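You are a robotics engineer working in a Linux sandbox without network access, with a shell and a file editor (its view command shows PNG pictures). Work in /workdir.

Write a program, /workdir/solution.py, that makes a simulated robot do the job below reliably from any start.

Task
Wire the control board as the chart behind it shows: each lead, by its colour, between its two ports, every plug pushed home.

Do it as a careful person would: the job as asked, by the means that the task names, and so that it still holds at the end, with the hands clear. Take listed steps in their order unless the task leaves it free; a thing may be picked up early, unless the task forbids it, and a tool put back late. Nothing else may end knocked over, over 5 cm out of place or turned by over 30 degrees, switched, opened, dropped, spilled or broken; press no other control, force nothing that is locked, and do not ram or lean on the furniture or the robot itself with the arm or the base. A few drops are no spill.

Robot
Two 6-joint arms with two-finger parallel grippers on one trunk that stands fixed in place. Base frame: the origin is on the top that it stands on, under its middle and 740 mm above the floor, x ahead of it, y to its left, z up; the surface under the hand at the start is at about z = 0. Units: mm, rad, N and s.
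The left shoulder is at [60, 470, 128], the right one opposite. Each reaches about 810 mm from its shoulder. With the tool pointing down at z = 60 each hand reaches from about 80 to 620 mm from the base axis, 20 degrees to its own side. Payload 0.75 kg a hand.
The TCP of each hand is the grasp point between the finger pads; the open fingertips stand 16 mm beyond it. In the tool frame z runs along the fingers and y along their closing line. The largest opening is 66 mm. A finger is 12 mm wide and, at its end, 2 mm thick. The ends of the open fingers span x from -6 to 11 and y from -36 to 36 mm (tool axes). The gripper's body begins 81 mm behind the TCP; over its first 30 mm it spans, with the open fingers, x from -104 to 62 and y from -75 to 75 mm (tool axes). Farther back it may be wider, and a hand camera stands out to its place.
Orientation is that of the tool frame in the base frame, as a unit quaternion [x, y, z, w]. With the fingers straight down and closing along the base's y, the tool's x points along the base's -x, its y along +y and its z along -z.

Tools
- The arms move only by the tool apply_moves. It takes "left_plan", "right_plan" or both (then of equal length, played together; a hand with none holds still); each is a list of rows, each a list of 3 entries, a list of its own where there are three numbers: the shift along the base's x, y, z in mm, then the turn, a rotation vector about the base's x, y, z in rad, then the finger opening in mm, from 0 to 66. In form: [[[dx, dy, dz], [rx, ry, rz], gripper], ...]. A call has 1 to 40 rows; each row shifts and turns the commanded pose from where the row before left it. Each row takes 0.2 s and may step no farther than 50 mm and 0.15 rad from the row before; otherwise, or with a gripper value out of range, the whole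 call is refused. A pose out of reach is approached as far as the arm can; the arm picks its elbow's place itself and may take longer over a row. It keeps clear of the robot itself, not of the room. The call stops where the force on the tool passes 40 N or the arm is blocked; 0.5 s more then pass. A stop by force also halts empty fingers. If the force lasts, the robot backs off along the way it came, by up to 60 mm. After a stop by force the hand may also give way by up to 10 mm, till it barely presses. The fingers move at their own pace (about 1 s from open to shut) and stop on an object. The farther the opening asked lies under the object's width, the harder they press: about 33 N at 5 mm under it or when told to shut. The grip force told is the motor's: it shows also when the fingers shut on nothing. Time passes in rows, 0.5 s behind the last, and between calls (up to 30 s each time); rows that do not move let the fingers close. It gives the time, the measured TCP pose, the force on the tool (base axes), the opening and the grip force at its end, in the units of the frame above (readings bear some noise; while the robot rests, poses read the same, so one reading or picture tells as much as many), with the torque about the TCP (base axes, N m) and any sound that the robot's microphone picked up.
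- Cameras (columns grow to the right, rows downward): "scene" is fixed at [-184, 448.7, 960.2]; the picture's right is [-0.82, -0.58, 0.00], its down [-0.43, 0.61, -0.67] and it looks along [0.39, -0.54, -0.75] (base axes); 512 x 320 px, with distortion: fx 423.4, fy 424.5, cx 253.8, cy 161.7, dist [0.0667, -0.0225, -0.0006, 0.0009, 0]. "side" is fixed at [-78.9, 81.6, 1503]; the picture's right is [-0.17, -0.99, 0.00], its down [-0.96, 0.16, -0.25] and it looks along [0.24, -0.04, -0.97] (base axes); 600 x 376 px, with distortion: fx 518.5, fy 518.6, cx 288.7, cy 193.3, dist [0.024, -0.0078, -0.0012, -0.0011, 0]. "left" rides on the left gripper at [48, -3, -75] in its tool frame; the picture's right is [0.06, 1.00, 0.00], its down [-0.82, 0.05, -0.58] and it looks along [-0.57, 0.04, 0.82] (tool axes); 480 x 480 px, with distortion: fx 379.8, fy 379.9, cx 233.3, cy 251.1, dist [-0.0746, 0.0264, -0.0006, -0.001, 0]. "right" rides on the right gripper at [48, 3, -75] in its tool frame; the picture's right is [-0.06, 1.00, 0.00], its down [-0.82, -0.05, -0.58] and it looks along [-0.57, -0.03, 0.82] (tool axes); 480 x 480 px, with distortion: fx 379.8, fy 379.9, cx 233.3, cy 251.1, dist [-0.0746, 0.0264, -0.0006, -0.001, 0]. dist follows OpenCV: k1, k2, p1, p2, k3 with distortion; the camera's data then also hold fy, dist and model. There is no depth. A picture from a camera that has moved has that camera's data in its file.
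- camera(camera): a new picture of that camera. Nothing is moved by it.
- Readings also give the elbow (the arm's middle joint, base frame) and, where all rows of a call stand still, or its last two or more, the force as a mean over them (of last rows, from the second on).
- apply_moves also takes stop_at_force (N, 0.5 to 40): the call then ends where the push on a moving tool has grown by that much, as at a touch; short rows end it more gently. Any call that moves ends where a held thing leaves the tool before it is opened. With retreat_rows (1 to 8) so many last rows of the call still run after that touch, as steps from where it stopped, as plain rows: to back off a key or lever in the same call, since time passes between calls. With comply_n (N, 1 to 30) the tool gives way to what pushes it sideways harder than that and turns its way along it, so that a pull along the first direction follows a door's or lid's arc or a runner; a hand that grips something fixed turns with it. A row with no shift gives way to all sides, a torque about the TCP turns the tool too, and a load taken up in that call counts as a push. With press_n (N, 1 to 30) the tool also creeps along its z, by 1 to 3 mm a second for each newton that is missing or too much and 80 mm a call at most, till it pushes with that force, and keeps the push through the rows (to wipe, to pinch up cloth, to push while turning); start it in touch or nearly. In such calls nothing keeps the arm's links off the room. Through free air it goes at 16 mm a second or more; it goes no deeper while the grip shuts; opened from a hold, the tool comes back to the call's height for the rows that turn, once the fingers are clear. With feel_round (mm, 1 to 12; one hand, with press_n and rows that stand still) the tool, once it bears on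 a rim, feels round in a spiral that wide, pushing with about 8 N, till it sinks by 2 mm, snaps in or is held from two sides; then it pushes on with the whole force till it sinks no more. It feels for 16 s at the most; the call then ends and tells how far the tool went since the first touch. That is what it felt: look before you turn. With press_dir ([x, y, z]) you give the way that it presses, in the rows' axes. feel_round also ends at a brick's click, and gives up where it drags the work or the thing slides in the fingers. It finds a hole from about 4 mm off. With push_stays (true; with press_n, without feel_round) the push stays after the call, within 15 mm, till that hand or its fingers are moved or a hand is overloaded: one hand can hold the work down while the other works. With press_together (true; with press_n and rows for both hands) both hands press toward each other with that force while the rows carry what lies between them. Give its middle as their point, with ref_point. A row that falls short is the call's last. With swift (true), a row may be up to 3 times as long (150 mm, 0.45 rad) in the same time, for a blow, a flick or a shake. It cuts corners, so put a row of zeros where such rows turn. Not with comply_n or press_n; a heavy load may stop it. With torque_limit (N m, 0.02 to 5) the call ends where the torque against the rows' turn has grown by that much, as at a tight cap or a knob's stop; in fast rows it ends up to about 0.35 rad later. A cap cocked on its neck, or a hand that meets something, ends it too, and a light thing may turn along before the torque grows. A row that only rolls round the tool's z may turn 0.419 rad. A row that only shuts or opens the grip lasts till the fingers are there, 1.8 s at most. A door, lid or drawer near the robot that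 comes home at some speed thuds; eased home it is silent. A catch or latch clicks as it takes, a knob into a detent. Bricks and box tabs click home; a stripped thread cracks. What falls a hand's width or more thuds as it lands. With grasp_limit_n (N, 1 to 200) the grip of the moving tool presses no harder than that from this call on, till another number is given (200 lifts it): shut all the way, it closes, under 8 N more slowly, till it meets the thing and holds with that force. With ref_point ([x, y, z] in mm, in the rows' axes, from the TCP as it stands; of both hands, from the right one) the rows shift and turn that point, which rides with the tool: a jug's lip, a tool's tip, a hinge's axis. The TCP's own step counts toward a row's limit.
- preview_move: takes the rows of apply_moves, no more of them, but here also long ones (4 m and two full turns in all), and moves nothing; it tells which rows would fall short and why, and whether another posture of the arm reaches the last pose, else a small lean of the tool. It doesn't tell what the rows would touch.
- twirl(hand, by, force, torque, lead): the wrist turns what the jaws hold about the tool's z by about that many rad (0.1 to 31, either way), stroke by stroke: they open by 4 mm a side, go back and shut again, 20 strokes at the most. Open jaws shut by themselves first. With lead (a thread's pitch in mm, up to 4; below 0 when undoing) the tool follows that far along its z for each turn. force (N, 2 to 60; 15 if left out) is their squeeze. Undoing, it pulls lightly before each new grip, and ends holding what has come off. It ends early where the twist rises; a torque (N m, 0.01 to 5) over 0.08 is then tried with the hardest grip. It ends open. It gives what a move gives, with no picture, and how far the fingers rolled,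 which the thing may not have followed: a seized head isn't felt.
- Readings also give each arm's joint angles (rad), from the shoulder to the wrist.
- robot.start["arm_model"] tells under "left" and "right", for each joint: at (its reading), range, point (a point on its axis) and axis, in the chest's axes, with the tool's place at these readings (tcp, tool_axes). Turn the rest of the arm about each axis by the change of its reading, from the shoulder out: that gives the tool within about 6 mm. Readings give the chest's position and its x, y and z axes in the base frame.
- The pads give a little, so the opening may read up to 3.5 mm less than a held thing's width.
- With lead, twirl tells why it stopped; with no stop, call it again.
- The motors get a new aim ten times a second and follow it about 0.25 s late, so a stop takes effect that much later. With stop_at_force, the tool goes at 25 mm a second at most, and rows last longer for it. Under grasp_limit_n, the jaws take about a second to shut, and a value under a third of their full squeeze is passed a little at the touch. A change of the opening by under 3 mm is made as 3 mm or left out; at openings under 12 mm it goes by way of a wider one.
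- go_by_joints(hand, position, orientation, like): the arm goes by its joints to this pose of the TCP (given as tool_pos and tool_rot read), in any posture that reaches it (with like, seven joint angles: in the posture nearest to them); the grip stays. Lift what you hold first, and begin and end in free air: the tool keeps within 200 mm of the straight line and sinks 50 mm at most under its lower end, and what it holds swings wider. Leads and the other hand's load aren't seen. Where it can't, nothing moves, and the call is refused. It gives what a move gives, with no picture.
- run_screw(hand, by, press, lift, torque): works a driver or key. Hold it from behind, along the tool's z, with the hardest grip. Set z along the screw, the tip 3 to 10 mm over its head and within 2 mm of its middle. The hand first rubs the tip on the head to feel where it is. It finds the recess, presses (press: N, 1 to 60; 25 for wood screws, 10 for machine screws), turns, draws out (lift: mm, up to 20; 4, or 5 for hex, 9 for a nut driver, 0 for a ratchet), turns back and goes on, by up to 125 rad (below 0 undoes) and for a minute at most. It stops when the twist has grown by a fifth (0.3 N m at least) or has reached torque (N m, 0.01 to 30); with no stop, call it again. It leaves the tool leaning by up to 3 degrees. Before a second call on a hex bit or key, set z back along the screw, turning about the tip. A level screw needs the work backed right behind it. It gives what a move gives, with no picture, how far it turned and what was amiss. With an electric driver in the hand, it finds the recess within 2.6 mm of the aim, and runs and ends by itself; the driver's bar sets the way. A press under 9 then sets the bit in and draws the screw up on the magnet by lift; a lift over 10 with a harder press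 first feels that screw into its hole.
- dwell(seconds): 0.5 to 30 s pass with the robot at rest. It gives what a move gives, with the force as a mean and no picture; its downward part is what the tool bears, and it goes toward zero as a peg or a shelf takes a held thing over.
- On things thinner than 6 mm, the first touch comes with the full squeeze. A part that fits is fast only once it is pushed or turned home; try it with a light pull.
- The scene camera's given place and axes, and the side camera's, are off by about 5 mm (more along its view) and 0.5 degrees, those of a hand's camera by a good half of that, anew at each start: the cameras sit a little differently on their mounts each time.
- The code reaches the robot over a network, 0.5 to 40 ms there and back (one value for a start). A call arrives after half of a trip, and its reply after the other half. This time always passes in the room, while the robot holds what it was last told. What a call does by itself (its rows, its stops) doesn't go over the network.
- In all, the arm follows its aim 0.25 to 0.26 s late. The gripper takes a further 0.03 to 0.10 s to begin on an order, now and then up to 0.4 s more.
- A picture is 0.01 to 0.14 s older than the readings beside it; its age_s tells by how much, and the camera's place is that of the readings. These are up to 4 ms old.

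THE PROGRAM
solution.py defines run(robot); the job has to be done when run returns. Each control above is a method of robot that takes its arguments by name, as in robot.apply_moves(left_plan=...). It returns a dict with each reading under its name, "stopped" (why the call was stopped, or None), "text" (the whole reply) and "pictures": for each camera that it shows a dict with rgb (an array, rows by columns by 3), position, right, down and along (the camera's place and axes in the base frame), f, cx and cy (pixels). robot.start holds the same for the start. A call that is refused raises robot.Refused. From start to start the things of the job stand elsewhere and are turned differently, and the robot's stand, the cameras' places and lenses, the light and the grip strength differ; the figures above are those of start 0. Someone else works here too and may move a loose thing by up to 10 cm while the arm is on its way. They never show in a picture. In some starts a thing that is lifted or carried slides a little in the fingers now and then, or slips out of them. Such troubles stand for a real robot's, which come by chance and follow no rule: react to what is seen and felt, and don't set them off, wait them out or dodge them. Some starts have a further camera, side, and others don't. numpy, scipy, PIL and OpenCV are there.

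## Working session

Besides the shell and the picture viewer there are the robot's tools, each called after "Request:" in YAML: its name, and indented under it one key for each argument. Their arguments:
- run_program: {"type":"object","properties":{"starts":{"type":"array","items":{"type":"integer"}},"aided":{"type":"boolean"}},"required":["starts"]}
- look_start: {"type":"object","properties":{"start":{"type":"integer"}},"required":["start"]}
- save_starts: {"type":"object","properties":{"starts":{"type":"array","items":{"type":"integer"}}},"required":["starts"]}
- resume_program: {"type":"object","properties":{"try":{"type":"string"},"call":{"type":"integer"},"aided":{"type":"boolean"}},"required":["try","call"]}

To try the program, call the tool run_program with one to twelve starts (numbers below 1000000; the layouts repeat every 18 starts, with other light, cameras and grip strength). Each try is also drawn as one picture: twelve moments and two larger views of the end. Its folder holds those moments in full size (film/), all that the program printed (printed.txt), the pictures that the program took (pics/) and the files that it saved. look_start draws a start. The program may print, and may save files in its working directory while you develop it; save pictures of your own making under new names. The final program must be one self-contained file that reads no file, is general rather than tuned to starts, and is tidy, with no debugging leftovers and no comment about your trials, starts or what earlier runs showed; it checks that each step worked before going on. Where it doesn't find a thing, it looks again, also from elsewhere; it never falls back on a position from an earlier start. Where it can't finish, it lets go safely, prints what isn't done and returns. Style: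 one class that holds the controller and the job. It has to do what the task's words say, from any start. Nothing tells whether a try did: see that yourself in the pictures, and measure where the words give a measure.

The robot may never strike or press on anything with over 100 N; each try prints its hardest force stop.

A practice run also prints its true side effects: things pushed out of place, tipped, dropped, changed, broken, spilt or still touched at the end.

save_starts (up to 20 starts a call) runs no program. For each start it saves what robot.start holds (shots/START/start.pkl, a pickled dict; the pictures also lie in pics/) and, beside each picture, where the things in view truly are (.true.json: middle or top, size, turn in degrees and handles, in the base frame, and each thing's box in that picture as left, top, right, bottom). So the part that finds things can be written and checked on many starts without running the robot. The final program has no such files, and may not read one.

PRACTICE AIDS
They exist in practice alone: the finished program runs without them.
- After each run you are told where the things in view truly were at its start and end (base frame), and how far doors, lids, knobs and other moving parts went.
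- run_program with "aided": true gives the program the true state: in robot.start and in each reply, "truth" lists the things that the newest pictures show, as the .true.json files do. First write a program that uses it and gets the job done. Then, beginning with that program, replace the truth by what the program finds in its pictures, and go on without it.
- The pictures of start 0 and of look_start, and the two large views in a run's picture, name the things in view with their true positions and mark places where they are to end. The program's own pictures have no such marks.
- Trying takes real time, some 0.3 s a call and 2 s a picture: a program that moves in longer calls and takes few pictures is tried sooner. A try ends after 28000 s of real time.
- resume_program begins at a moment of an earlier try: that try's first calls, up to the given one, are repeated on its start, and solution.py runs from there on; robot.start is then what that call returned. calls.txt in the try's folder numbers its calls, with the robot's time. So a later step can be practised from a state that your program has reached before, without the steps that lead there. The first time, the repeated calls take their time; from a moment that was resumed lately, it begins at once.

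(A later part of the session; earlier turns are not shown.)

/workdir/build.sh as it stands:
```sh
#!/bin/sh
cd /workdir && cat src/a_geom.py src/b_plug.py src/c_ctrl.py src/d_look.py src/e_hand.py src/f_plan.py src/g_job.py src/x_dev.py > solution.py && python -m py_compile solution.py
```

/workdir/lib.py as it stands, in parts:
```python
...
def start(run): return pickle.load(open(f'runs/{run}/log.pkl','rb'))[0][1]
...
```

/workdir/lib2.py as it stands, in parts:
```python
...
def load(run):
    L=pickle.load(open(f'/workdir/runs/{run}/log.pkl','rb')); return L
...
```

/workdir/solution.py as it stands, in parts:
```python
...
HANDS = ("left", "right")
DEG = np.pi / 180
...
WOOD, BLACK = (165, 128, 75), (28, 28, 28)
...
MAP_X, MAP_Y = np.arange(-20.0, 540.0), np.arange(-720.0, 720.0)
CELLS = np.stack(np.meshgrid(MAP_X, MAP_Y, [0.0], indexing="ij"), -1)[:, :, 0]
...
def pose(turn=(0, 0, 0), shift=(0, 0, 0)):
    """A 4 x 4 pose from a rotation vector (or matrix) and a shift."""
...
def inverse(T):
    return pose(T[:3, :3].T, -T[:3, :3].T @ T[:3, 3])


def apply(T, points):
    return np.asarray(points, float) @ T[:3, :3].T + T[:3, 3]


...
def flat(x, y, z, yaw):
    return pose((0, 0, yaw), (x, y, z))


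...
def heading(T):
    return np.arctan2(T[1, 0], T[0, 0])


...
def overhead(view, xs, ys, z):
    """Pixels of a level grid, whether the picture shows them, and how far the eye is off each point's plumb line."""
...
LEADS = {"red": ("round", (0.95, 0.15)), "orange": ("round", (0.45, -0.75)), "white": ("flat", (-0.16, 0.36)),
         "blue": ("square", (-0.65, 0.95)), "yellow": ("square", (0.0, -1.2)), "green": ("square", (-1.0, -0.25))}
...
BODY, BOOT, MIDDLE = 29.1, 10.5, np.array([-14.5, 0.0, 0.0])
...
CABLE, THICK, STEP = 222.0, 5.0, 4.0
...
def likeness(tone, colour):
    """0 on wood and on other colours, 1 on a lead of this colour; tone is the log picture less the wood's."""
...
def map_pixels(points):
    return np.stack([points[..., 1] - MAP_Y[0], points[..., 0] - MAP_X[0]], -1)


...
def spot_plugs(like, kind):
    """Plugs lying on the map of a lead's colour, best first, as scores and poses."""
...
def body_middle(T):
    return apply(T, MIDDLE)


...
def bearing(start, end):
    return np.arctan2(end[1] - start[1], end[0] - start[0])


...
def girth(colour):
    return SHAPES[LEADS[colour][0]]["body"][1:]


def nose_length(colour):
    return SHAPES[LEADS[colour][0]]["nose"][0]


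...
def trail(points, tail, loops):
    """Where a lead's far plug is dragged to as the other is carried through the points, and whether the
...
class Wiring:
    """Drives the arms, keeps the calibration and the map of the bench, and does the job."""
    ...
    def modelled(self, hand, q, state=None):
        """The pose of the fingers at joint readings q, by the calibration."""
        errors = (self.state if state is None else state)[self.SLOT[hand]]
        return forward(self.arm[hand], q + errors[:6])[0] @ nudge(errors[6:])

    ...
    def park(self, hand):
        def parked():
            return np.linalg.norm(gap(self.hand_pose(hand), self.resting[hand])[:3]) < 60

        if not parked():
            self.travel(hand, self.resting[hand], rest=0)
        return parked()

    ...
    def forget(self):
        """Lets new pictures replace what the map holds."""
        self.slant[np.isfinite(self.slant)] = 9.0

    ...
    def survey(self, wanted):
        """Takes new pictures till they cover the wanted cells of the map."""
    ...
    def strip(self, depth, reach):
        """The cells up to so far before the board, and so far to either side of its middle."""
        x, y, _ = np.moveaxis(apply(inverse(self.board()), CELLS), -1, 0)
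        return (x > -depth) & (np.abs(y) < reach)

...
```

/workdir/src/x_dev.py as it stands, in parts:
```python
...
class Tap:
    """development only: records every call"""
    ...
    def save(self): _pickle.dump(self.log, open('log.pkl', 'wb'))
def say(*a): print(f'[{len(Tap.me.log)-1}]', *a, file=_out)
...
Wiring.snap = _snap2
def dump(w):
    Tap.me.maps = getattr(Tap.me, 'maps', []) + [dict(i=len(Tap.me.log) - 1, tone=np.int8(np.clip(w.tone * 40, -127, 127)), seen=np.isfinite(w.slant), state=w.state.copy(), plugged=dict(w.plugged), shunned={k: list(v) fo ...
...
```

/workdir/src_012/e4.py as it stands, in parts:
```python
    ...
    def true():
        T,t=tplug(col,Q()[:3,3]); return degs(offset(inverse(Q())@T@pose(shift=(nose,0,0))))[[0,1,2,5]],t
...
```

Request:
run_program:
  starts: [0,2,3,9,13,16]
  aided: true

```text
start 0: the program crashed; ended at 128 s after 67 calls; force stops 0; side effects: none; picture: runs/013_start0/film.png
truly, at the start (base frame, mm): red lead middle [329.0, -38.0, 3.0]; red plug middle [325.0, 93.0, 6.0], turned 2.0 degrees; red plug middle [333.0, -168.0, 6.0], turned -178.0 degrees; blue lead middle [178.0, -41.0, 3.0]; blue plug middle [159.0, 90.0, 7.0], turned 8.0 degrees; blue plug middle [197.0, -172.0, 7.0], turned -172.0 degrees; white lead middle [378.0, -72.0, 3.0]; white plug middle [366.0, 58.0, 6.0], turned 5.0 degrees; white plug middle [389.0, -202.0, 6.0], turned -175.0 degrees; orange lead middle [346.0, -389.0, 3.0]; orange plug middle [346.0, -259.0, 6.0], turned 0.0 degrees; orange plug middle [345.0, -520.0, 6.0], turned 180.0 degrees; yellow lead middle [248.0, -290.0, 3.0]; yellow plug middle [250.0, -158.0, 7.0], turned -1.0 degrees; yellow plug middle [246.0, -423.0, 7.0], turned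 179.0 degrees; green lead middle [305.0, -408.0, 3.0]
truly, at the end (base frame, mm): red lead middle [329.0, -38.0, 3.0]; red plug middle [325.0, 93.0, 6.0], turned 2.0 degrees; red plug middle [333.0, -168.0, 6.0], turned -178.0 degrees; blue lead middle [178.0, -41.0, 3.0]; blue plug middle [159.0, 90.0, 7.0], turned 8.0 degrees; blue plug middle [197.0, -172.0, 7.0], turned -172.0 degrees; white lead middle [378.0, -72.0, 3.0]; white plug middle [366.0, 58.0, 6.0], turned 5.0 degrees; white plug middle [389.0, -202.0, 6.0], turned -175.0 degrees; orange lead middle [346.0, -389.0, 3.0]; orange plug middle [346.0, -259.0, 6.0], turned 0.0 degrees; orange plug middle [345.0, -520.0, 6.0], turned 180.0 degrees; yellow lead middle [248.0, -290.0, 3.0]; yellow plug middle [250.0, -158.0, 7.0], turned -1.0 degrees; yellow plug middle [246.0, -423.0, 7.0], turned 179.0 degrees; green lead middle [305.0, -408.0, 3.0]
Traceback (most recent call last):
  File "solution.py", line 1657, in run
    w = Wiring(tap); w.run(); say('END t', w.reply['t'], 'snaps', w.snaps, sorted(w.plugged))
                     ~~~~~^^
  File "solution.py", line 1609, in run
    self.wire_all()
    ~~~~~~~~~~~~~^^
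  File "solution.py", line 1579, in wire_all
    self.advance(min(open_leads, key=self.urgency))
    ~~~~~~~~~~~~^^^^^^^^^^^^^^^^^^^^^^^^^^^^^^^^^^^
  File "solution.py", line 1557, in advance
    say('LEAD', colour, [degs(offset(inverse(self.board()) @ T))[[0, 1, 5]] for T in self.loose[colour]], 't', self.reply['t']); dump(self)  #D
                                                                                                                                 ~~~~^^^^^^
  File "solution.py", line 1653, in dump
    Tap.me.maps = getattr(Tap.me, 'maps', []) + [dict(i=len(Tap.me.log) - 1, tone=np.int8(np.clip(w.tone * 40, -127, 127)), seen=np.isfinite(w.slant), state=w.state.copy(), plugged=dict(w.plugged), shunned={k: list(v) for k, v in w.shunned.items()})]
                  ~~~~~~~~~~~~~~~~~~~~~~~~~~~~^~~~~~~~~~~~~~~~~~~~~~~~~~~~~~~~~~~~~~~~~~~~~~~~~~~~~~~~~~~~~~~~~~~~~~~~~~~~~~~~~~~~~~~~~~~~~~~~~~~~~~~~~~~~~~~~~~~~~~~~~~~~~~~~~~~~~~~~~~~~~~~~~~~~~~~~~~~~~~~~~~~~~~~~~~~~~~~~~~~~~~~~~~~~~~~~~~~~~~~~~~~~
TypeError: unsupported operand type(s) for +: 'function' and 'list'

During handling of the above exception, another exception occurred:

Traceback (most recent call last):
  File "solution.py", line 1661, in run
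    tap.save(); import gzip; _pickle.dump(getattr(tap, 'maps', []), gzip.open('maps.pkl.gz', 'wb', 1))
                             ~~~~~~~~~~~~^^^^^^^^^^^^^^^^^^^^^^^^^^^^^^^^^^^^^^^^^^^^^^^^^^^^^^^^^^^^^
AttributeError: Can't get local object 'Tap.__getattr__.<locals>.call'

start 2: the program crashed; ended at 121 s after 63 calls; force stops 0; side effects: none; picture: runs/013_start2/film.png
truly, at the start (base frame, mm): red lead middle [302.0, 133.0, 3.0]; red plug middle [303.0, 264.0, 6.0], turned -1.0 degrees; red plug middle [301.0, 3.0, 6.0], turned 179.0 degrees; blue lead middle [183.0, 108.0, 3.0]; blue plug middle [181.0, 241.0, 7.0], turned 1.0 degrees; blue plug middle [186.0, -24.0, 7.0], turned -179.0 degrees; white lead middle [350.0, 191.0, 3.0]; white plug middle [343.0, 321.0, 6.0], turned 3.0 degrees; white plug middle [357.0, 60.0, 6.0], turned -177.0 degrees; orange lead middle [358.0, -277.0, 3.0]; orange plug middle [347.0, -146.0, 6.0], turned 5.0 degrees; orange plug middle [368.0, -407.0, 6.0], turned -175.0 degrees; yellow lead middle [180.0, -196.0, 3.0]; yellow plug middle [131.0, -73.0, 7.0], turned 22.0 degrees; yellow plug middle [229.0, -319.0, 7.0], turned -158.0 degrees; green lead middle [305.0, -264.0, 3.0]
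truly, at the end (base frame, mm): red lead middle [302.0, 133.0, 3.0]; red plug middle [303.0, 264.0, 6.0], turned -1.0 degrees; red plug middle [301.0, 3.0, 6.0], turned 179.0 degrees; blue lead middle [183.0, 108.0, 3.0]; blue plug middle [181.0, 241.0, 7.0], turned 1.0 degrees; blue plug middle [186.0, -24.0, 7.0], turned -179.0 degrees; white lead middle [350.0, 191.0, 3.0]; white plug middle [343.0, 321.0, 6.0], turned 3.0 degrees; white plug middle [357.0, 60.0, 6.0], turned -177.0 degrees; orange lead middle [358.0, -277.0, 3.0]; orange plug middle [347.0, -146.0, 6.0], turned 5.0 degrees; orange plug middle [368.0, -407.0, 6.0], turned -175.0 degrees; yellow lead middle [180.0, -196.0, 3.0]; yellow plug middle [131.0, -73.0, 7.0], turned 22.0 degrees; yellow plug middle [229.0, -319.0, 7.0], turned -158.0 degrees; green lead middle [305.0, -264.0, 3.0]
Traceback (most recent call last):
  File "solution.py", line 1657, in run
    w = Wiring(tap); w.run(); say('END t', w.reply['t'], 'snaps', w.snaps, sorted(w.plugged))
                     ~~~~~^^
  File "solution.py", line 1609, in run
    self.wire_all()
    ~~~~~~~~~~~~~^^
  File "solution.py", line 1579, in wire_all
    self.advance(min(open_leads, key=self.urgency))
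    ~~~~~~~~~~~~^^^^^^^^^^^^^^^^^^^^^^^^^^^^^^^^^^^
  File "solution.py", line 1557, in advance
    say('LEAD', colour, [degs(offset(inverse(self.board()) @ T))[[0, 1, 5]] for T in self.loose[colour]], 't', self.reply['t']); dump(self)  #D
                                                                                                                                 ~~~~^^^^^^
  File "solution.py", line 1653, in dump
    Tap.me.maps = getattr(Tap.me, 'maps', []) + [dict(i=len(Tap.me.log) - 1, tone=np.int8(np.clip(w.tone * 40, -127, 127)), seen=np.isfinite(w.slant), state=w.state.copy(), plugged=dict(w.plugged), shunned={k: list(v) for k, v in w.shunned.items()})]
                  ~~~~~~~~~~~~~~~~~~~~~~~~~~~~^~~~~~~~~~~~~~~~~~~~~~~~~~~~~~~~~~~~~~~~~~~~~~~~~~~~~~~~~~~~~~~~~~~~~~~~~~~~~~~~~~~~~~~~~~~~~~~~~~~~~~~~~~~~~~~~~~~~~~~~~~~~~~~~~~~~~~~~~~~~~~~~~~~~~~~~~~~~~~~~~~~~~~~~~~~~~~~~~~~~~~~~~~~~~~~~~~~~~~~~~~~~
TypeError: unsupported operand type(s) for +: 'function' and 'list'

During handling of the above exception, another exception occurred:

Traceback (most recent call last):
  File "solution.py", line 1661, in run
    tap.save(); import gzip; _pickle.dump(getattr(tap, 'maps', []), gzip.open('maps.pkl.gz', 'wb', 1))
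                             ~~~~~~~~~~~~^^^^^^^^^^^^^^^^^^^^^^^^^^^^^^^^^^^^^^^^^^^^^^^^^^^^^^^^^^^^^
AttributeError: Can't get local object 'Tap.__getattr__.<locals>.call'

start 3: the program crashed; ended at 114 s after 60 calls; force stops 0; side effects: none; picture: runs/013_start3/film.png
truly, at the start (base frame, mm): red lead middle [330.0, 20.0, 3.0]; red plug middle [380.0, 141.0, 6.0], turned -22.0 degrees; red plug middle [281.0, -101.0, 6.0], turned 158.0 degrees; blue lead middle [161.0, -51.0, 3.0]; blue plug middle [138.0, 79.0, 7.0], turned 10.0 degrees; blue plug middle [185.0, -182.0, 7.0], turned -170.0 degrees; white lead middle [363.0, 85.0, 4.0]; white plug middle [354.0, 216.0, 6.0], turned 7.0 degrees; white plug middle [384.0, -43.0, 6.0], turned -173.0 degrees; orange lead middle [361.0, -261.0, 3.0]; orange plug middle [362.0, -130.0, 6.0], turned 0.0 degrees; orange plug middle [360.0, -391.0, 6.0], turned 180.0 degrees; yellow lead middle [322.0, -302.0, 3.0]; yellow plug middle [321.0, -170.0, 7.0], turned 0.0 degrees; yellow plug middle [323.0, -435.0, 7.0], turned -180.0 degrees; green lead middle [373.0, -390.0, 3.0]
truly, at the end (base frame, mm): red lead middle [330.0, 20.0, 3.0]; red plug middle [380.0, 141.0, 6.0], turned -22.0 degrees; red plug middle [281.0, -101.0, 6.0], turned 158.0 degrees; blue lead middle [161.0, -51.0, 3.0]; blue plug middle [138.0, 79.0, 7.0], turned 10.0 degrees; blue plug middle [185.0, -182.0, 7.0], turned -170.0 degrees; white lead middle [363.0, 85.0, 4.0]; white plug middle [354.0, 216.0, 6.0], turned 7.0 degrees; white plug middle [384.0, -43.0, 6.0], turned -173.0 degrees; orange lead middle [361.0, -261.0, 3.0]; orange plug middle [362.0, -130.0, 6.0], turned 0.0 degrees; orange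 plug middle [360.0, -391.0, 6.0], turned 180.0 degrees; yellow lead middle [322.0, -302.0, 3.0]; yellow plug middle [321.0, -170.0, 7.0], turned 0.0 degrees; yellow plug middle [323.0, -435.0, 7.0], turned -180.0 degrees; green lead middle [373.0, -390.0, 3.0]
Traceback (most recent call last):
  File "solution.py", line 1657, in run
    w = Wiring(tap); w.run(); say('END t', w.reply['t'], 'snaps', w.snaps, sorted(w.plugged))
                     ~~~~~^^
  File "solution.py", line 1609, in run
    self.wire_all()
    ~~~~~~~~~~~~~^^
  File "solution.py", line 1579, in wire_all
    self.advance(min(open_leads, key=self.urgency))
    ~~~~~~~~~~~~^^^^^^^^^^^^^^^^^^^^^^^^^^^^^^^^^^^
  File "solution.py", line 1557, in advance
    say('LEAD', colour, [degs(offset(inverse(self.board()) @ T))[[0, 1, 5]] for T in self.loose[colour]], 't', self.reply['t']); dump(self)  #D
                                                                                                                                 ~~~~^^^^^^
  File "solution.py", line 1653, in dump
    Tap.me.maps = getattr(Tap.me, 'maps', []) + [dict(i=len(Tap.me.log) - 1, tone=np.int8(np.clip(w.tone * 40, -127, 127)), seen=np.isfinite(w.slant), state=w.state.copy(), plugged=dict(w.plugged), shunned={k: list(v) for k, v in w.shunned.items()})]
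                  ~~~~~~~~~~~~~~~~~~~~~~~~~~~~^~~~~~~~~~~~~~~~~~~~~~~~~~~~~~~~~~~~~~~~~~~~~~~~~~~~~~~~~~~~~~~~~~~~~~~~~~~~~~~~~~~~~~~~~~~~~~~~~~~~~~~~~~~~~~~~~~~~~~~~~~~~~~~~~~~~~~~~~~~~~~~~~~~~~~~~~~~~~~~~~~~~~~~~~~~~~~~~~~~~~~~~~~~~~~~~~~~~~~~~~~~~
TypeError: unsupported operand type(s) for +: 'function' and 'list'

During handling of the above exception, another exception occurred:

Traceback (most recent call last):
  File "solution.py", line 1661, in run
    tap.save(); import gzip; _pickle.dump(getattr(tap, 'maps', []), gzip.open('maps.pkl.gz', 'wb', 1))
                             ~~~~~~~~~~~~^^^^^^^^^^^^^^^^^^^^^^^^^^^^^^^^^^^^^^^^^^^^^^^^^^^^^^^^^^^^^
AttributeError: Can't get local object 'Tap.__getattr__.<locals>.call'

start 9: the program crashed; ended at 172 s after 72 calls; force stops 0; side effects: none; picture: runs/013_start9/film.png
truly, at the start (base frame, mm): red lead middle [250.0, 166.0, 3.0]; red plug middle [239.0, 296.0, 6.0], turned 5.0 degrees; red plug middle [261.0, 36.0, 6.0], turned -175.0 degrees; blue lead middle [153.0, 130.0, 3.0]; blue plug middle [161.0, 262.0, 7.0], turned -3.0 degrees; blue plug middle [145.0, -2.0, 7.0], turned 177.0 degrees; white lead middle [335.0, 182.0, 3.0]; white plug middle [334.0, 312.0, 6.0], turned 1.0 degrees; white plug middle [337.0, 51.0, 6.0], turned -179.0 degrees; orange lead middle [294.0, -190.0, 3.0]; orange plug middle [305.0, -61.0, 6.0], turned -2.0 degrees; orange plug middle [286.0, -319.0, 6.0], turned -179.0 degrees; yellow lead middle [185.0, -165.0, 3.0]; yellow plug middle [185.0, -32.0, 7.0], turned 0.0 degrees; yellow plug middle [185.0, -297.0, 7.0], turned -180.0 degrees; green lead middle [297.0, -217.0, 5.0]
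truly, at the end (base frame, mm): red lead middle [250.0, 166.0, 3.0]; red plug middle [239.0, 296.0, 6.0], turned 5.0 degrees; red plug middle [261.0, 36.0, 6.0], turned -175.0 degrees; blue lead middle [153.0, 130.0, 3.0]; blue plug middle [161.0, 262.0, 7.0], turned -3.0 degrees; blue plug middle [145.0, -2.0, 7.0], turned 177.0 degrees; white lead middle [335.0, 182.0, 3.0]; white plug middle [334.0, 312.0, 6.0], turned 1.0 degrees; white plug middle [337.0, 51.0, 6.0], turned -179.0 degrees; orange lead middle [294.0, -190.0, 3.0]; orange plug middle [305.0, -61.0, 6.0], turned -2.0 degrees; orange plug middle [286.0, -319.0, 6.0], turned -179.0 degrees; yellow lead middle [185.0, -165.0, 3.0]; yellow plug middle [185.0, -32.0, 7.0], turned 0.0 degrees; yellow plug middle [185.0, -297.0, 7.0], turned -180.0 degrees; green lead middle [297.0, -217.0, 5.0]
Traceback (most recent call last):
  File "solution.py", line 1657, in run
    w = Wiring(tap); w.run(); say('END t', w.reply['t'], 'snaps', w.snaps, sorted(w.plugged))
                     ~~~~~^^
  File "solution.py", line 1609, in run
    self.wire_all()
    ~~~~~~~~~~~~~^^
  File "solution.py", line 1579, in wire_all
    self.advance(min(open_leads, key=self.urgency))
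    ~~~~~~~~~~~~^^^^^^^^^^^^^^^^^^^^^^^^^^^^^^^^^^^
  File "solution.py", line 1557, in advance
    say('LEAD', colour, [degs(offset(inverse(self.board()) @ T))[[0, 1, 5]] for T in self.loose[colour]], 't', self.reply['t']); dump(self)  #D
                                                                                                                                 ~~~~^^^^^^
  File "solution.py", line 1653, in dump
    Tap.me.maps = getattr(Tap.me, 'maps', []) + [dict(i=len(Tap.me.log) - 1, tone=np.int8(np.clip(w.tone * 40, -127, 127)), seen=np.isfinite(w.slant), state=w.state.copy(), plugged=dict(w.plugged), shunned={k: list(v) for k, v in w.shunned.items()})]
                  ~~~~~~~~~~~~~~~~~~~~~~~~~~~~^~~~~~~~~~~~~~~~~~~~~~~~~~~~~~~~~~~~~~~~~~~~~~~~~~~~~~~~~~~~~~~~~~~~~~~~~~~~~~~~~~~~~~~~~~~~~~~~~~~~~~~~~~~~~~~~~~~~~~~~~~~~~~~~~~~~~~~~~~~~~~~~~~~~~~~~~~~~~~~~~~~~~~~~~~~~~~~~~~~~~~~~~~~~~~~~~~~~~~~~~~~~
TypeError: unsupported operand type(s) for +: 'function' and 'list'

During handling of the above exception, another exception occurred:

Traceback (most recent call last):
  File "solution.py", line 1661, in run
    tap.save(); import gzip; _pickle.dump(getattr(tap, 'maps', []), gzip.open('maps.pkl.gz', 'wb', 1))
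                             ~~~~~~~~~~~~^^^^^^^^^^^^^^^^^^^^^^^^^^^^^^^^^^^^^^^^^^^^^^^^^^^^^^^^^^^^^
AttributeError: Can't get local object 'Tap.__getattr__.<locals>.call'

start 13: the program crashed; ended at 120 s after 61 calls; force stops 0; side effects: none; picture: runs/013_start13/film.png
truly, at the start (base frame, mm): red lead middle [281.0, 115.0, 3.0]; red plug middle [278.0, 246.0, 6.0], turned 1.0 degrees; red plug middle [285.0, -15.0, 6.0], turned -179.0 degrees; blue lead middle [169.0, 101.0, 3.0]; blue plug middle [187.0, 232.0, 7.0], turned -8.0 degrees; blue plug middle [151.0, -31.0, 7.0], turned 172.0 degrees; white lead middle [334.0, 118.0, 3.0]; white plug middle [340.0, 249.0, 6.0], turned -3.0 degrees; white plug middle [328.0, -12.0, 6.0], turned 177.0 degrees; orange lead middle [391.0, -177.0, 3.0]; orange plug middle [386.0, -46.0, 6.0], turned 2.0 degrees; orange plug middle [394.0, -307.0, 6.0], turned -178.0 degrees; yellow lead middle [198.0, -236.0, 3.0]; yellow plug middle [155.0, -110.0, 7.0], turned 19.0 degrees; yellow plug middle [241.0, -361.0, 7.0], turned -161.0 degrees; green lead middle [324.0, -234.0, 3.0]
truly, at the end (base frame, mm): red lead middle [281.0, 115.0, 3.0]; red plug middle [278.0, 246.0, 6.0], turned 1.0 degrees; red plug middle [285.0, -15.0, 6.0], turned -179.0 degrees; blue lead middle [169.0, 101.0, 3.0]; blue plug middle [187.0, 232.0, 7.0], turned -8.0 degrees; blue plug middle [151.0, -31.0, 7.0], turned 172.0 degrees; white lead middle [334.0, 118.0, 3.0]; white plug middle [340.0, 249.0, 6.0], turned -3.0 degrees; white plug middle [328.0, -12.0, 6.0], turned 177.0 degrees; orange lead middle [391.0, -177.0, 3.0]; orange plug middle [386.0, -46.0, 6.0], turned 2.0 degrees; orange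 plug middle [394.0, -307.0, 6.0], turned -178.0 degrees; yellow lead middle [198.0, -236.0, 3.0]; yellow plug middle [155.0, -110.0, 7.0], turned 19.0 degrees; yellow plug middle [241.0, -361.0, 7.0], turned -161.0 degrees; green lead middle [324.0, -234.0, 3.0]
Traceback (most recent call last):
  File "solution.py", line 1657, in run
    w = Wiring(tap); w.run(); say('END t', w.reply['t'], 'snaps', w.snaps, sorted(w.plugged))
                     ~~~~~^^
  File "solution.py", line 1609, in run
    self.wire_all()
    ~~~~~~~~~~~~~^^
  File "solution.py", line 1579, in wire_all
    self.advance(min(open_leads, key=self.urgency))
    ~~~~~~~~~~~~^^^^^^^^^^^^^^^^^^^^^^^^^^^^^^^^^^^
  File "solution.py", line 1557, in advance
    say('LEAD', colour, [degs(offset(inverse(self.board()) @ T))[[0, 1, 5]] for T in self.loose[colour]], 't', self.reply['t']); dump(self)  #D
                                                                                                                                 ~~~~^^^^^^
  File "solution.py", line 1653, in dump
    Tap.me.maps = getattr(Tap.me, 'maps', []) + [dict(i=len(Tap.me.log) - 1, tone=np.int8(np.clip(w.tone * 40, -127, 127)), seen=np.isfinite(w.slant), state=w.state.copy(), plugged=dict(w.plugged), shunned={k: list(v) for k, v in w.shunned.items()})]
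                  ~~~~~~~~~~~~~~~~~~~~~~~~~~~~^~~~~~~~~~~~~~~~~~~~~~~~~~~~~~~~~~~~~~~~~~~~~~~~~~~~~~~~~~~~~~~~~~~~~~~~~~~~~~~~~~~~~~~~~~~~~~~~~~~~~~~~~~~~~~~~~~~~~~~~~~~~~~~~~~~~~~~~~~~~~~~~~~~~~~~~~~~~~~~~~~~~~~~~~~~~~~~~~~~~~~~~~~~~~~~~~~~~~~~~~~~~
TypeError: unsupported operand type(s) for +: 'function' and 'list'

During handling of the above exception, another exception occurred:

Traceback (most recent call last):
  File "solution.py", line 1661, in run
    tap.save(); import gzip; _pickle.dump(getattr(tap, 'maps', []), gzip.open('maps.pkl.gz', 'wb', 1))
                             ~~~~~~~~~~~~^^^^^^^^^^^^^^^^^^^^^^^^^^^^^^^^^^^^^^^^^^^^^^^^^^^^^^^^^^^^^
AttributeError: Can't get local object 'Tap.__getattr__.<locals>.call'

start 16: the program crashed; ended at 137 s after 68 calls; force stops 0; side effects: none; picture: runs/013_start16/film.png
truly, at the start (base frame, mm): red lead middle [341.0, 24.0, 3.0]; red plug middle [320.0, 152.0, 6.0], turned 9.0 degrees; red plug middle [362.0, -105.0, 6.0], turned -171.0 degrees; blue lead middle [211.0, 31.0, 3.0]; blue plug middle [231.0, 162.0, 7.0], turned -9.0 degrees; blue plug middle [190.0, -100.0, 7.0], turned 171.0 degrees; white lead middle [382.0, -76.0, 3.0]; white plug middle [375.0, 54.0, 6.0], turned 3.0 degrees; white plug middle [388.0, -206.0, 6.0], turned -177.0 degrees; orange lead middle [327.0, -214.0, 3.0]; orange plug middle [329.0, -83.0, 6.0], turned 0.0 degrees; orange plug middle [321.0, -344.0, 6.0], turned 176.0 degrees; yellow lead middle [241.0, -338.0, 3.0]; yellow plug middle [242.0, -206.0, 7.0], turned 0.0 degrees; yellow plug middle [241.0, -471.0, 7.0], turned 180.0 degrees; green lead middle [308.0, -345.0, 3.0]
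truly, at the end (base frame, mm): red lead middle [341.0, 24.0, 3.0]; red plug middle [320.0, 152.0, 6.0], turned 9.0 degrees; red plug middle [362.0, -105.0, 6.0], turned -171.0 degrees; blue lead middle [211.0, 31.0, 3.0]; blue plug middle [231.0, 162.0, 7.0], turned -9.0 degrees; blue plug middle [190.0, -100.0, 7.0], turned 171.0 degrees; white lead middle [382.0, -76.0, 3.0]; white plug middle [375.0, 54.0, 6.0], turned 3.0 degrees; white plug middle [388.0, -206.0, 6.0], turned -177.0 degrees; orange lead middle [327.0, -214.0, 3.0]; orange plug middle [329.0, -83.0, 6.0], turned 0.0 degrees; orange plug middle [321.0, -344.0, 6.0], turned 176.0 degrees; yellow lead middle [241.0, -338.0, 3.0]; yellow plug middle [242.0, -206.0, 7.0], turned 0.0 degrees; yellow plug middle [241.0, -471.0, 7.0], turned 180.0 degrees; green lead middle [308.0, -345.0, 3.0]
Traceback (most recent call last):
  File "solution.py", line 1657, in run
    w = Wiring(tap); w.run(); say('END t', w.reply['t'], 'snaps', w.snaps, sorted(w.plugged))
                     ~~~~~^^
  File "solution.py", line 1609, in run
    self.wire_all()
    ~~~~~~~~~~~~~^^
  File "solution.py", line 1579, in wire_all
    self.advance(min(open_leads, key=self.urgency))
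    ~~~~~~~~~~~~^^^^^^^^^^^^^^^^^^^^^^^^^^^^^^^^^^^
  File "solution.py", line 1557, in advance
    say('LEAD', colour, [degs(offset(inverse(self.board()) @ T))[[0, 1, 5]] for T in self.loose[colour]], 't', self.reply['t']); dump(self)  #D
                                                                                                                                 ~~~~^^^^^^
  File "solution.py", line 1653, in dump
    Tap.me.maps = getattr(Tap.me, 'maps', []) + [dict(i=len(Tap.me.log) - 1, tone=np.int8(np.clip(w.tone * 40, -127, 127)), seen=np.isfinite(w.slant), state=w.state.copy(), plugged=dict(w.plugged), shunned={k: list(v) for k, v in w.shunned.items()})]
                  ~~~~~~~~~~~~~~~~~~~~~~~~~~~~^~~~~~~~~~~~~~~~~~~~~~~~~~~~~~~~~~~~~~~~~~~~~~~~~~~~~~~~~~~~~~~~~~~~~~~~~~~~~~~~~~~~~~~~~~~~~~~~~~~~~~~~~~~~~~~~~~~~~~~~~~~~~~~~~~~~~~~~~~~~~~~~~~~~~~~~~~~~~~~~~~~~~~~~~~~~~~~~~~~~~~~~~~~~~~~~~~~~~~~~~~~~
TypeError: unsupported operand type(s) for +: 'function' and 'list'

During handling of the above exception, another exception occurred:

Traceback (most recent call last):
  File "solution.py", line 1661, in run
    tap.save(); import gzip; _pickle.dump(getattr(tap, 'maps', []), gzip.open('maps.pkl.gz', 'wb', 1))
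                             ~~~~~~~~~~~~^^^^^^^^^^^^^^^^^^^^^^^^^^^^^^^^^^^^^^^^^^^^^^^^^^^^^^^^^^^^^
AttributeError: Can't get local object 'Tap.__getattr__.<locals>.call'
```

```bash
cd /workdir && python - <<'E'
p='/workdir/src/x_dev.py'; s=open(p).read()
s=s[:s.index('def dump(w):')]+'''MAPS = []
def dump(w):
    MAPS.append(dict(i=len(Tap.me.log) - 1, tone=np.int8(np.clip(w.tone * 40, -127, 127)), seen=np.isfinite(w.slant), state=w.state.copy(), plugged=dict(w.plugged), shunned={k: list(v) for k, v in w.shunned.items()}))
def run(robot):
    import gzip, traceback
    tap = Tap(robot)
    try:
        w = Wiring(tap); w.run(); say('END t', w.reply['t'], 'snaps', w.snaps, sorted(w.plugged))
        w.forget(); w.survey(w.strip(130, 280)); dump(w)
        for h in HANDS: w.park(h)
    except Exception as e:
        say('CRASH', traceback.format_exc()); print('crash', repr(e)[:100])
    tap.save()
    with gzip.open('maps.pkl.gz', 'wb', 1) as f: _pickle.dump(MAPS, f)
'''
open(p,'w').write(s)
E
./build.sh; cat > t_mock.py <<'E'
"""runs solution.py against a kinematic mock with stubbed vision"""
import sys,os,pickle,numpy as np,cv2,json,time
os.makedirs('/tmp/mock',exist_ok=True); k=int(sys.argv[1]); flaky=float(sys.argv[2]) if len(sys.argv)>2 else 0
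os.makedirs(f'/tmp/mock/{k}',exist_ok=True); os.chdir(f'/tmp/mock/{k}')
S={}; exec(open('/workdir/solution.py').read(),S); globals().update({a:b for a,b in S.items() if not a.startswith('__')})
rng=np.random.default_rng(k)
st=pickle.load(open(f'/workdir/shots/{k}/start.pkl','rb')); m=pickle.load(open(f'/workdir/runs/{"006" if k<12 else "009"}_start{k}/map.pkl','rb')); B=flat(*m['state'][:4])
ends={}
T0=[t for c in ('scene','side','left','right') if os.path.exists(f'/workdir/shots/{k}/pics/000_{c}.true.json') for t in (lambda j: j if isinstance(j,list) else j['things'])(json.load(open(f'/workdir/shots/{k}/pics/000_{c}.true.json')))]
for c in LEADS:
    P=[]
    for t in T0:
        if t['name']==c+' plug':
            T=flat(*t['centre'][:2],girth(c)[1]/2,(t['yaw']+90)*DEG)@pose(shift=(t['size'][2]/2-nose_length(c),0,0))
            if all(np.linalg.norm(T[:3,3]-o[:3,3])>20 for o in P): P.append(T)
    if len(P)<2: P=[T for _,T in spot_plugs((likeness(m['tone'].astype(np.float32),c)*(apply(inverse(B),CELLS)[...,0]<-6)).astype(np.float32),LEADS[c][0])][:2]
    if len(P)<2: P=[B@flat(-250,100,6,1.57),B@flat(-250,-183,6,-1.57)]
    ends[c]=P
def curve(c):
    a,b=ends[c]; p0,p3=apply(a,(-BODY,0,0)),apply(b,(-BODY,0,0)); t=np.linspace(0,1,60)[:,None]
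    for h in range(30,200,4):
        p1,p2=p0-a[:3,0]*h,p3-b[:3,0]*h; C=(1-t)**3*p0+3*t*(1-t)**2*p1+3*t*t*(1-t)*p2+t**3*p3
        if np.linalg.norm(np.diff(C,axis=0),axis=1).sum()>CABLE-8: break
    return C
def paint():
    tone=np.zeros((len(MAP_X),len(MAP_Y),3),np.float32)
    for c in ('blue','yellow','red','green','orange','white'):
        col=(LEADS[c][1][0],0,LEADS[c][1][1]); cv2.polylines(tone,[np.int32(map_pixels(curve(c)))],False,col,4); w=girth(c)[0]/2-.5
        for T in ends[c]: cv2.fillConvexPoly(tone,np.int32(np.round(map_pixels(apply(T,[(0,w,0),(0,-w,0),(-BODY,-w,0),(-BODY,w,0)])))),col)
    return tone
class Mock:
    Refused=RuntimeError
    def __init__(s): s.start=st; s.r=dict(st,pictures={}); s.held=None; s.home=set()
    def apply_moves(s,**kw):
        w=s.w; s.r.update(stopped=None,text='',heard=None)
        for h in HANDS:
            if h+'_plan' not in kw: continue
            rows=kw[h+'_plan']; assert 1<=len(rows)<=40 and all(np.linalg.norm(r[0])<=50 and np.linalg.norm(r[1])<=.15 for r in rows); s.r['t']+=.5+.2*len(rows)
            q=np.zeros(7); q[w.arm[h]['real']]=w.aim[h]; s.r[h+'_joint angles']=q.tolist(); H=w.modelled(h,w.aim[h]); g=rows[-1][2]
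            if g==0 and s.held is None and s.r[h+'_gripper_width']>0:
                tip=apply(H,(6,0,14)); s.r[h+'_gripper_width']=0
                for c in ends:
                    for i,T in enumerate(ends[c]):
                        if np.linalg.norm(body_middle(T)-tip)<10: s.held=(c,i,inverse(H)@T); s.r[h+'_gripper_width']=girth(c)[0]-1
                if s.held is None:
                    for c in ends:
                        d=np.linalg.norm(curve(c)-tip,axis=1)
                        if d.min()<9: i=int(d.argmin()>30); s.held=(c,i,inverse(H)@ends[c][i]); s.r[h+'_gripper_width']=4
            elif g>0:
                s.r[h+'_gripper_width']=g; s.drop()
            if s.held:
                c,i,G=s.held; old=ends[c][i]; T=ends[c][i]=H@G
                if (c,1-i) not in s.home:
                    o=body_middle(ends[c][1-i]); o2=trail([apply(old,(-35,0,0)),apply(T,(-35,0,0))],o,np.zeros((560,1440),np.float32))[0]
                    if np.linalg.norm((o2-o)[:2])>1: ends[c][1-i]=flat(*o2[:2],o[2],bearing(apply(T,(-60,0,0)),o2))@pose(shift=-MIDDLE)
                b=apply(inverse(B),T[:3,3])
                if b[0]>-1 and b[2]<30 and (c,i) not in s.home: s.home.add((c,i)); s.r['heard']='snap'; ends[c][i]=B@pose(shift=(0,b[1],24)); s.held=None
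                elif rng.random()<flaky and b[2]>30: s.drop(); s.r[h+'_gripper_width']=0; s.r['stopped']='slipped'
        return dict(s.r)
    def drop(s):
        if s.held:
            c,i,_=s.held; T=ends[c][i]; ends[c][i]=flat(*T[:2,3],girth(c)[1]/2,heading(T))
        s.held=None
    def camera(s,camera):
        p=dict(st['pictures'][camera]); p['rgb']=np.zeros_like(p['rgb'])+np.uint8(WOOD); return dict(pictures={camera:p},text='')
R=Mock(); init=Wiring.__init__
def init2(self,r): init(self,r); R.w=self
Wiring.__init__=init2
def fb(self): self.state[:4]=m['state'][:4]; self.located=True; return 'right'
Wiring.find_board=fb; Wiring.register=lambda *a,**k:10; Wiring.learn_mount=lambda *a:True; Wiring.stiction=lambda *a:np.zeros(6)
if hasattr(Wiring,'read_chart'): Wiring.read_chart=lambda s:{"red": (0, 1), "blue": (2, 4), "white": (3, 5), "orange": (6, 8), "yellow": (7, 9), "green": (10, 11)}
def cb(self,view,steepest=.95):
    _,shown,slant=overhead(view,MAP_X,MAP_Y,6.); b=shown&(slant<steepest)&(slant<self.slant); self.tone[b],self.slant[b]=paint()[b],slant[b]
Wiring.chart_bench=cb
def near(view,T,c): return inverse(view['eye'])@min(ends[c],key=lambda E:np.linalg.norm(E[:3,3]-(view['eye']@T)[:3,3]))
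S['search_plug']=lambda v,T,c,a,b:(T,1)
S['fit_plug']=lambda v,T,c,p,g:(near(v,T,c),float(np.linalg.norm(near(v,T,c)[:3,3]-T[:3,3])<14))
Tap.slim=lambda s,r:dict(r,pictures={})
t=time.time(); S['run'](R); print(k,'home',len(R.home),'t',round(R.r['t']),'cpu',round(time.time()-t))
E
for k in 0 9; do python t_mock.py $k & done; wait; grep -E "LEAD|WIRE|SHIFT|NO WAY|not |CRASH|Error|END|line" /tmp/mock/0/out.txt | cut -c1-170
```

```text
Not done: not wired: red, blue, white, orange, yellow, green
0 home 11 t 1452 cpu 218
Not done: not wired: red, blue, white, orange, yellow, green
9 home 10 t 1463 cpu 226
[50] LEAD white [array([-56.1, 261.3,  89.7]), array([-32.9, -29.9, -84.3])] t 85.19999999999999
[50]  WIRE 100 right 3 [-56.1 261.3 -54.  -68.2]
[82] LEAD orange [array([ -81.3, -346.2,  -90.3]), array([-75.7, -52.7,  83.7])] t 118.30000000000001
[82]  WIRE 53 right 6 [ -75.7  -52.7  -78.9 -275.5]
[112] LEAD red [array([-96.9, 294.9,  89.7]), array([-90.2,   5.8, -90.3])] t 149.3
[112]  WIRE 71 right 1 [ -90.2    5.8 -200.   155.8  -54.   414.1]
[141] LEAD green [array([-114.4, -364.1,  -90.3]), array([-118.1,  -75. ,   89.7])] t 191.99999999999997
[141]  WIRE 49 right 11 [-114.4 -364.1 -123.5 -107.3]
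[175] LEAD white [array([-21.5, -67.7, -78.3]), array([ -6.2, 118.5,  -0.3])] t 236.29999999999995
[175]  WIRE 127 right 3 [ -6.2 118.5 -54.  -71.8]
[178]   not takeable False
[182] LEAD yellow [array([-173.1,   43.3,   89.7]), array([-178.4, -247.8,  -90.3])] t 252.29999999999995
[182]  WIRE 53 right 9 [-178.4 -247.8 -182.1    7. ]
[216] LEAD red [array([-112.4,  407. ,   89.7]), array([ -3.7, 217. ,  -0.3])] t 291.7999999999999
[216]  WIRE 63 left 1 [  -3.7  217.  -117.5  406.1]
[218]   not takeable False
[223] LEAD blue [array([-224.7,    3. ,  -84.3]), array([-264.5,  292.1,   95.7])] t 305.39999999999986
[223]  WIRE 67 right 4 [-224.7    3.  -240.6  224.4]
[251] LEAD blue [array([-220. ,  226. ,  131.7])] t 337.79999999999984
[251]  WIRE 46 right 2 [-220.  226.    0.   63.]
[286] LEAD blue [array([ -3.9, 176.5,  -0.3])] t 388.7999999999998
[286]  WIRE 41 right 2 [ -3.9 176.5   0.   63. ]
[288]   not takeable False
[290] LEAD blue [array([ -3.9, 176.5,  -0.3])] t 399.9999999999998
[290]  SHIFT 44 left (5.0, 5.0) [ -56.6  172.3 -155.7  178.4 -149.7  230.8]
[306] LEAD orange [array([ -78.5, -273.2,  -90.3]), array([ -0.2, -18.9,  11.7])] t 431.4999999999997
[306]  SHIFT 28 right (5.0, 5.0) [-47.7 -48.8 -77.5 -64.1 -77.3  -3. ]
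[320] LEAD green [array([-118.1,  -75. ,   89.7]), array([  -4.1, -284. ,   -6.3])] t 453.19999999999965
[320]  WIRE 89 right 11 [  -4.1 -284.  -200.  -340.  -129.8  -95.8]
[322]   not takeable False
[326] LEAD white [array([-21.5, -67.7, -78.3]), array([ -6.2, 118.5,  -0.3])] t 462.89999999999964
[326]  SHIFT 27 right (5.0, 5.0) [-59.2 117.1 -65.7 144.9 -76.5 196.9]
[341] LEAD blue [array([-148.8,  233.4,   77.7])] t 494.2999999999996
[341]  WIRE 43 left 2 [-148.8  233.4    0.    63. ]
[377] LEAD orange [array([ -78.5, -273.2,  -90.3]), array([-46.1, -16. ,  35.7])] t 541.6999999999995
[377]  WIRE 105 right 6 [ -46.1  -16.   -79.9 -271.3]
[410] LEAD green [array([-118.1,  -75. ,   89.7]), array([  -4.1, -284. ,   -6.3])] t 573.4999999999995
[410]  SHIFT 25 right (5.0, 5.0) [-117.5 -128.  -168.5 -166.6 -174.4 -114.1]
[425] LEAD red [array([-112.4,  407. ,   89.7]), array([ -3.7, 217. ,  -0.3])] t 604.6999999999997
[425]  WIRE 125 left 0 [-112.4  407.   -54.    88.6]
[456] LEAD blue [array([ -4.5, 192.9,  11.7])] t 640.5999999999998
[456]  SHIFT 35 left (16.0, 13.0) [ -18.7  190.  -186.4  198.9 -187.9  213.4]
[462] LEAD blue [array([ -4.5, 192.9,  11.7])] t 659.3999999999999
[462]  SHIFT 69 right (5.0, 5.0) [ -84.9  141.3 -151.7  120.8 -187.9  213.4]
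[473] LEAD blue [array([ -4.5, 192.9,  11.7])] t 674.1
[473]  SHIFT 76 right (5.0, 5.0) [ -88.7  125.8 -140.9  109.  -187.9  213.4]
[487] LEAD white [array([-21.5, -67.7, -78.3]), array([-74.2, 204.2,  95.7])] t 702.0000000000002
[487]  WIRE 123 right 3 [-74.2 204.2 -54.  -68.5]
[521] LEAD orange [array([ -78.5, -273.2,  -90.3]), array([ -8.6, -20.4,  35.7])] t 743.7000000000004
[521]  SHIFT 28 right (5.0, 5.0) [-47.4 -65.2 -77.5 -64.1 -77.3  -3. ]
[537] LEAD yellow [array([-174. ,   34.5,  113.7]), array([  -5.7, -186.5,  -18.3])] t 768.5000000000005
[537]  WIRE 85 right 7 [-174.    34.5  -54.  -254.6]
[571] LEAD red [array([ -3.7, 217. ,  -0.3]), array([ -6.4, 283. ,  -0.3])] t 814.2000000000007
[571]  WIRE 59 left 1 [ -3.7 217.  -53.9 412.5]
[573]   not takeable False
[576] LEAD blue [array([ -4.5, 192.9,  11.7])] t 827.9000000000008
[576]  SHIFT 50 right (5.0, 5.0) [ -55.   178.  -176.3  161.8 -187.9  213.4]
[589] LEAD red [array([ -3.7, 217. ,  -0.3]), array([ -6.4, 283. ,  -0.3])] t 856.0000000000009
[589]  WIRE 118 left 0 [ -6.4 283.  -53.9  92.1]
[591]   not takeable False
[598] LEAD orange [array([ -78.5, -273.2,  -90.3]), array([-37.9,  -5.6,  23.7])] t 874.3000000000009
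[598]  WIRE 95 right 6 [ -37.9   -5.6 -200.    -5.6  -89.3 -234.8]
[631] LEAD yellow [array([  -3.5, -182.5,   -0.3]), array([  1. , -67. ,  -0.3])] t 907.300000000001
[631]  WIRE 95 right 9 [  -3.5 -182.5  -54.    10.4]
[633]   not takeable False
[635] LEAD white [array([-21.2, -74.1, -78.3]), array([ -4.2, 113.5,  -0.3])] t 914.100000000001
[635]  WIRE 124 right 3 [ -4.2 113.5 -54.1 -76.6]
[637]   not takeable True
[641] LEAD white [array([-21.2, -74.1, -78.3]), array([ -4.2, 113.5,  -0.3])] t 930.000000000001
[641]  SHIFT 27 right (5.0, 5.0) [-56.8 109.8 -65.4 138.4 -76.2 190.4]
[655] LEAD orange [array([ -78.5, -273.2,  -90.3]), array([ -8.6, -20.4,  35.7])] t 952.900000000001
[655]  SHIFT 38 right (5.0, 5.0) [-54.  -88.3 -77.6 -88.1 -77.3  -3. ]
[667] LEAD yellow [array([  -3.5, -182.5,   -0.3]), array([  1. , -67. ,  -0.3])] t 971.3000000000011
[667]  SHIFT 29 right (5.0, 5.0) [ -52.   -68.8 -158.8  -66.4 -152.4  -14.1]
[680] LEAD red [array([ -3.7, 217. ,  -0.3]), array([ -6.4, 283. ,  -0.3])] t 996.2000000000012
[680]  SHIFT 35 left (5.0, 5.0) [ -59.5  282.8 -160.   102.3 -154.1   49.9]
[695] LEAD yellow [array([-156. ,  -15.9,   83.7]), array([  -3.5, -182.5,   -0.3])] t 1025.2000000000014
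[695]  WIRE 52 right 9 [  -3.5 -182.5 -166.   -18.5]
[697]   not takeable False
[702] LEAD white [array([-22.9, -74.4, -84.3]), array([-53.9, 208. ,  77.7])] t 1043.0000000000014
[702]  SHIFT 39 right (16.0, 12.0) [-57.  193.8 -87.7 171.2 -94.3 184.2]
[719] LEAD orange [array([ -78.5, -273.2,  -90.3]), array([-32. , -10.4,  17.7])] t 1074.3000000000015
[719]  WIRE 102 right 6 [ -32.   -10.4  -78.3 -263.7]
[752] LEAD green [array([-180.5, -113. ,  101.7]), array([  -4. , -282.5,   -0.3])] t 1104.9000000000017
[752]  WIRE 47 right 10 [-180.5 -113.   -54.  -417.7]
[783] LEAD yellow [array([-156. ,  -15.9,   83.7]), array([  -3.5, -182.5,   -0.3])] t 1138.2000000000019
[783]  WIRE 120 right 7 [-156.   -15.9  -54.  -255.2]
[816] LEAD green [array([  -4. , -282.5,   -0.3]), array([  -3.7, -223.5,   -0.3])] t 1172.800000000002
[816]  WIRE 44 right 10 [  -3.7 -223.5  -53.9 -412.5]
[818]   not takeable False
[823] LEAD red [array([-169.7,   45.1, -102.3]), array([ -3.8, 220. ,   5.7])] t 1188.6000000000022
[823]  WIRE 63 left 0 [  -3.8  220.  -166.6   57.8]
[825]   not takeable False
[828] LEAD white [array([-93. , 183.5, 113.7]), array([-22.9, -74.4, -84.3])] t 1203.700000000002
[828]  WIRE 129 right 3 [-93.  183.5 -54.  -68.5]
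[862] LEAD orange [array([ -78.5, -273.2,  -90.3]), array([ -8.6, -20.4,  35.7])] t 1244.4000000000024
[862]  WIRE 117 right 8 [ -78.5 -273.2  -54.    69.9]
[893] LEAD green [array([  -4. , -282.5,   -0.3]), array([  -3.7, -223.5,   -0.3])] t 1276.7000000000025
[893]  WIRE 72 right 11 [  -4.  -282.5  -53.9  -92.5]
[895]   not takeable False
[897] LEAD green [array([  -4. , -282.5,   -0.3]), array([  -3.7, -223.5,   -0.3])] t 1282.1000000000026
[897]  SHIFT 30 right (5.0, 5.0) [ -56.8 -223.7 -159.2 -166.4 -152.9 -114.1]
[909] LEAD yellow [array([  -3.5, -182.5,   -0.3]), array([ -3.5, -66. ,  -0.3])] t 1301.300000000003
[909]  WIRE 105 right 9 [  -3.5 -182.5  -54.     9.6]
[911]   not takeable False
[916] LEAD red [array([-169.7,   45.1, -102.3]), array([ -3.8, 220. ,   5.7])] t 1317.7000000000028
[916]  WIRE 65 right 1 [-169.7   45.1  -54.1  420.8]
[950] LEAD green [array([-159.3, -111.8,   89.7]), array([  -4. , -282.5,   -0.3])] t 1371.1000000000026
[950]  WIRE 47 right 10 [-159.3 -111.8  -54.  -417.5]
[982] LEAD yellow [array([  -3.5, -182.5,   -0.3]), array([ -3.5, -66. ,  -0.3])] t 1404.300000000003
[982]  SHIFT 29 right (5.0, 5.0) [ -56.3  -69.  -158.8  -66.4 -152.4  -14.1]
[1001] END t 1430.8000000000034 snaps 11 [4]
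```

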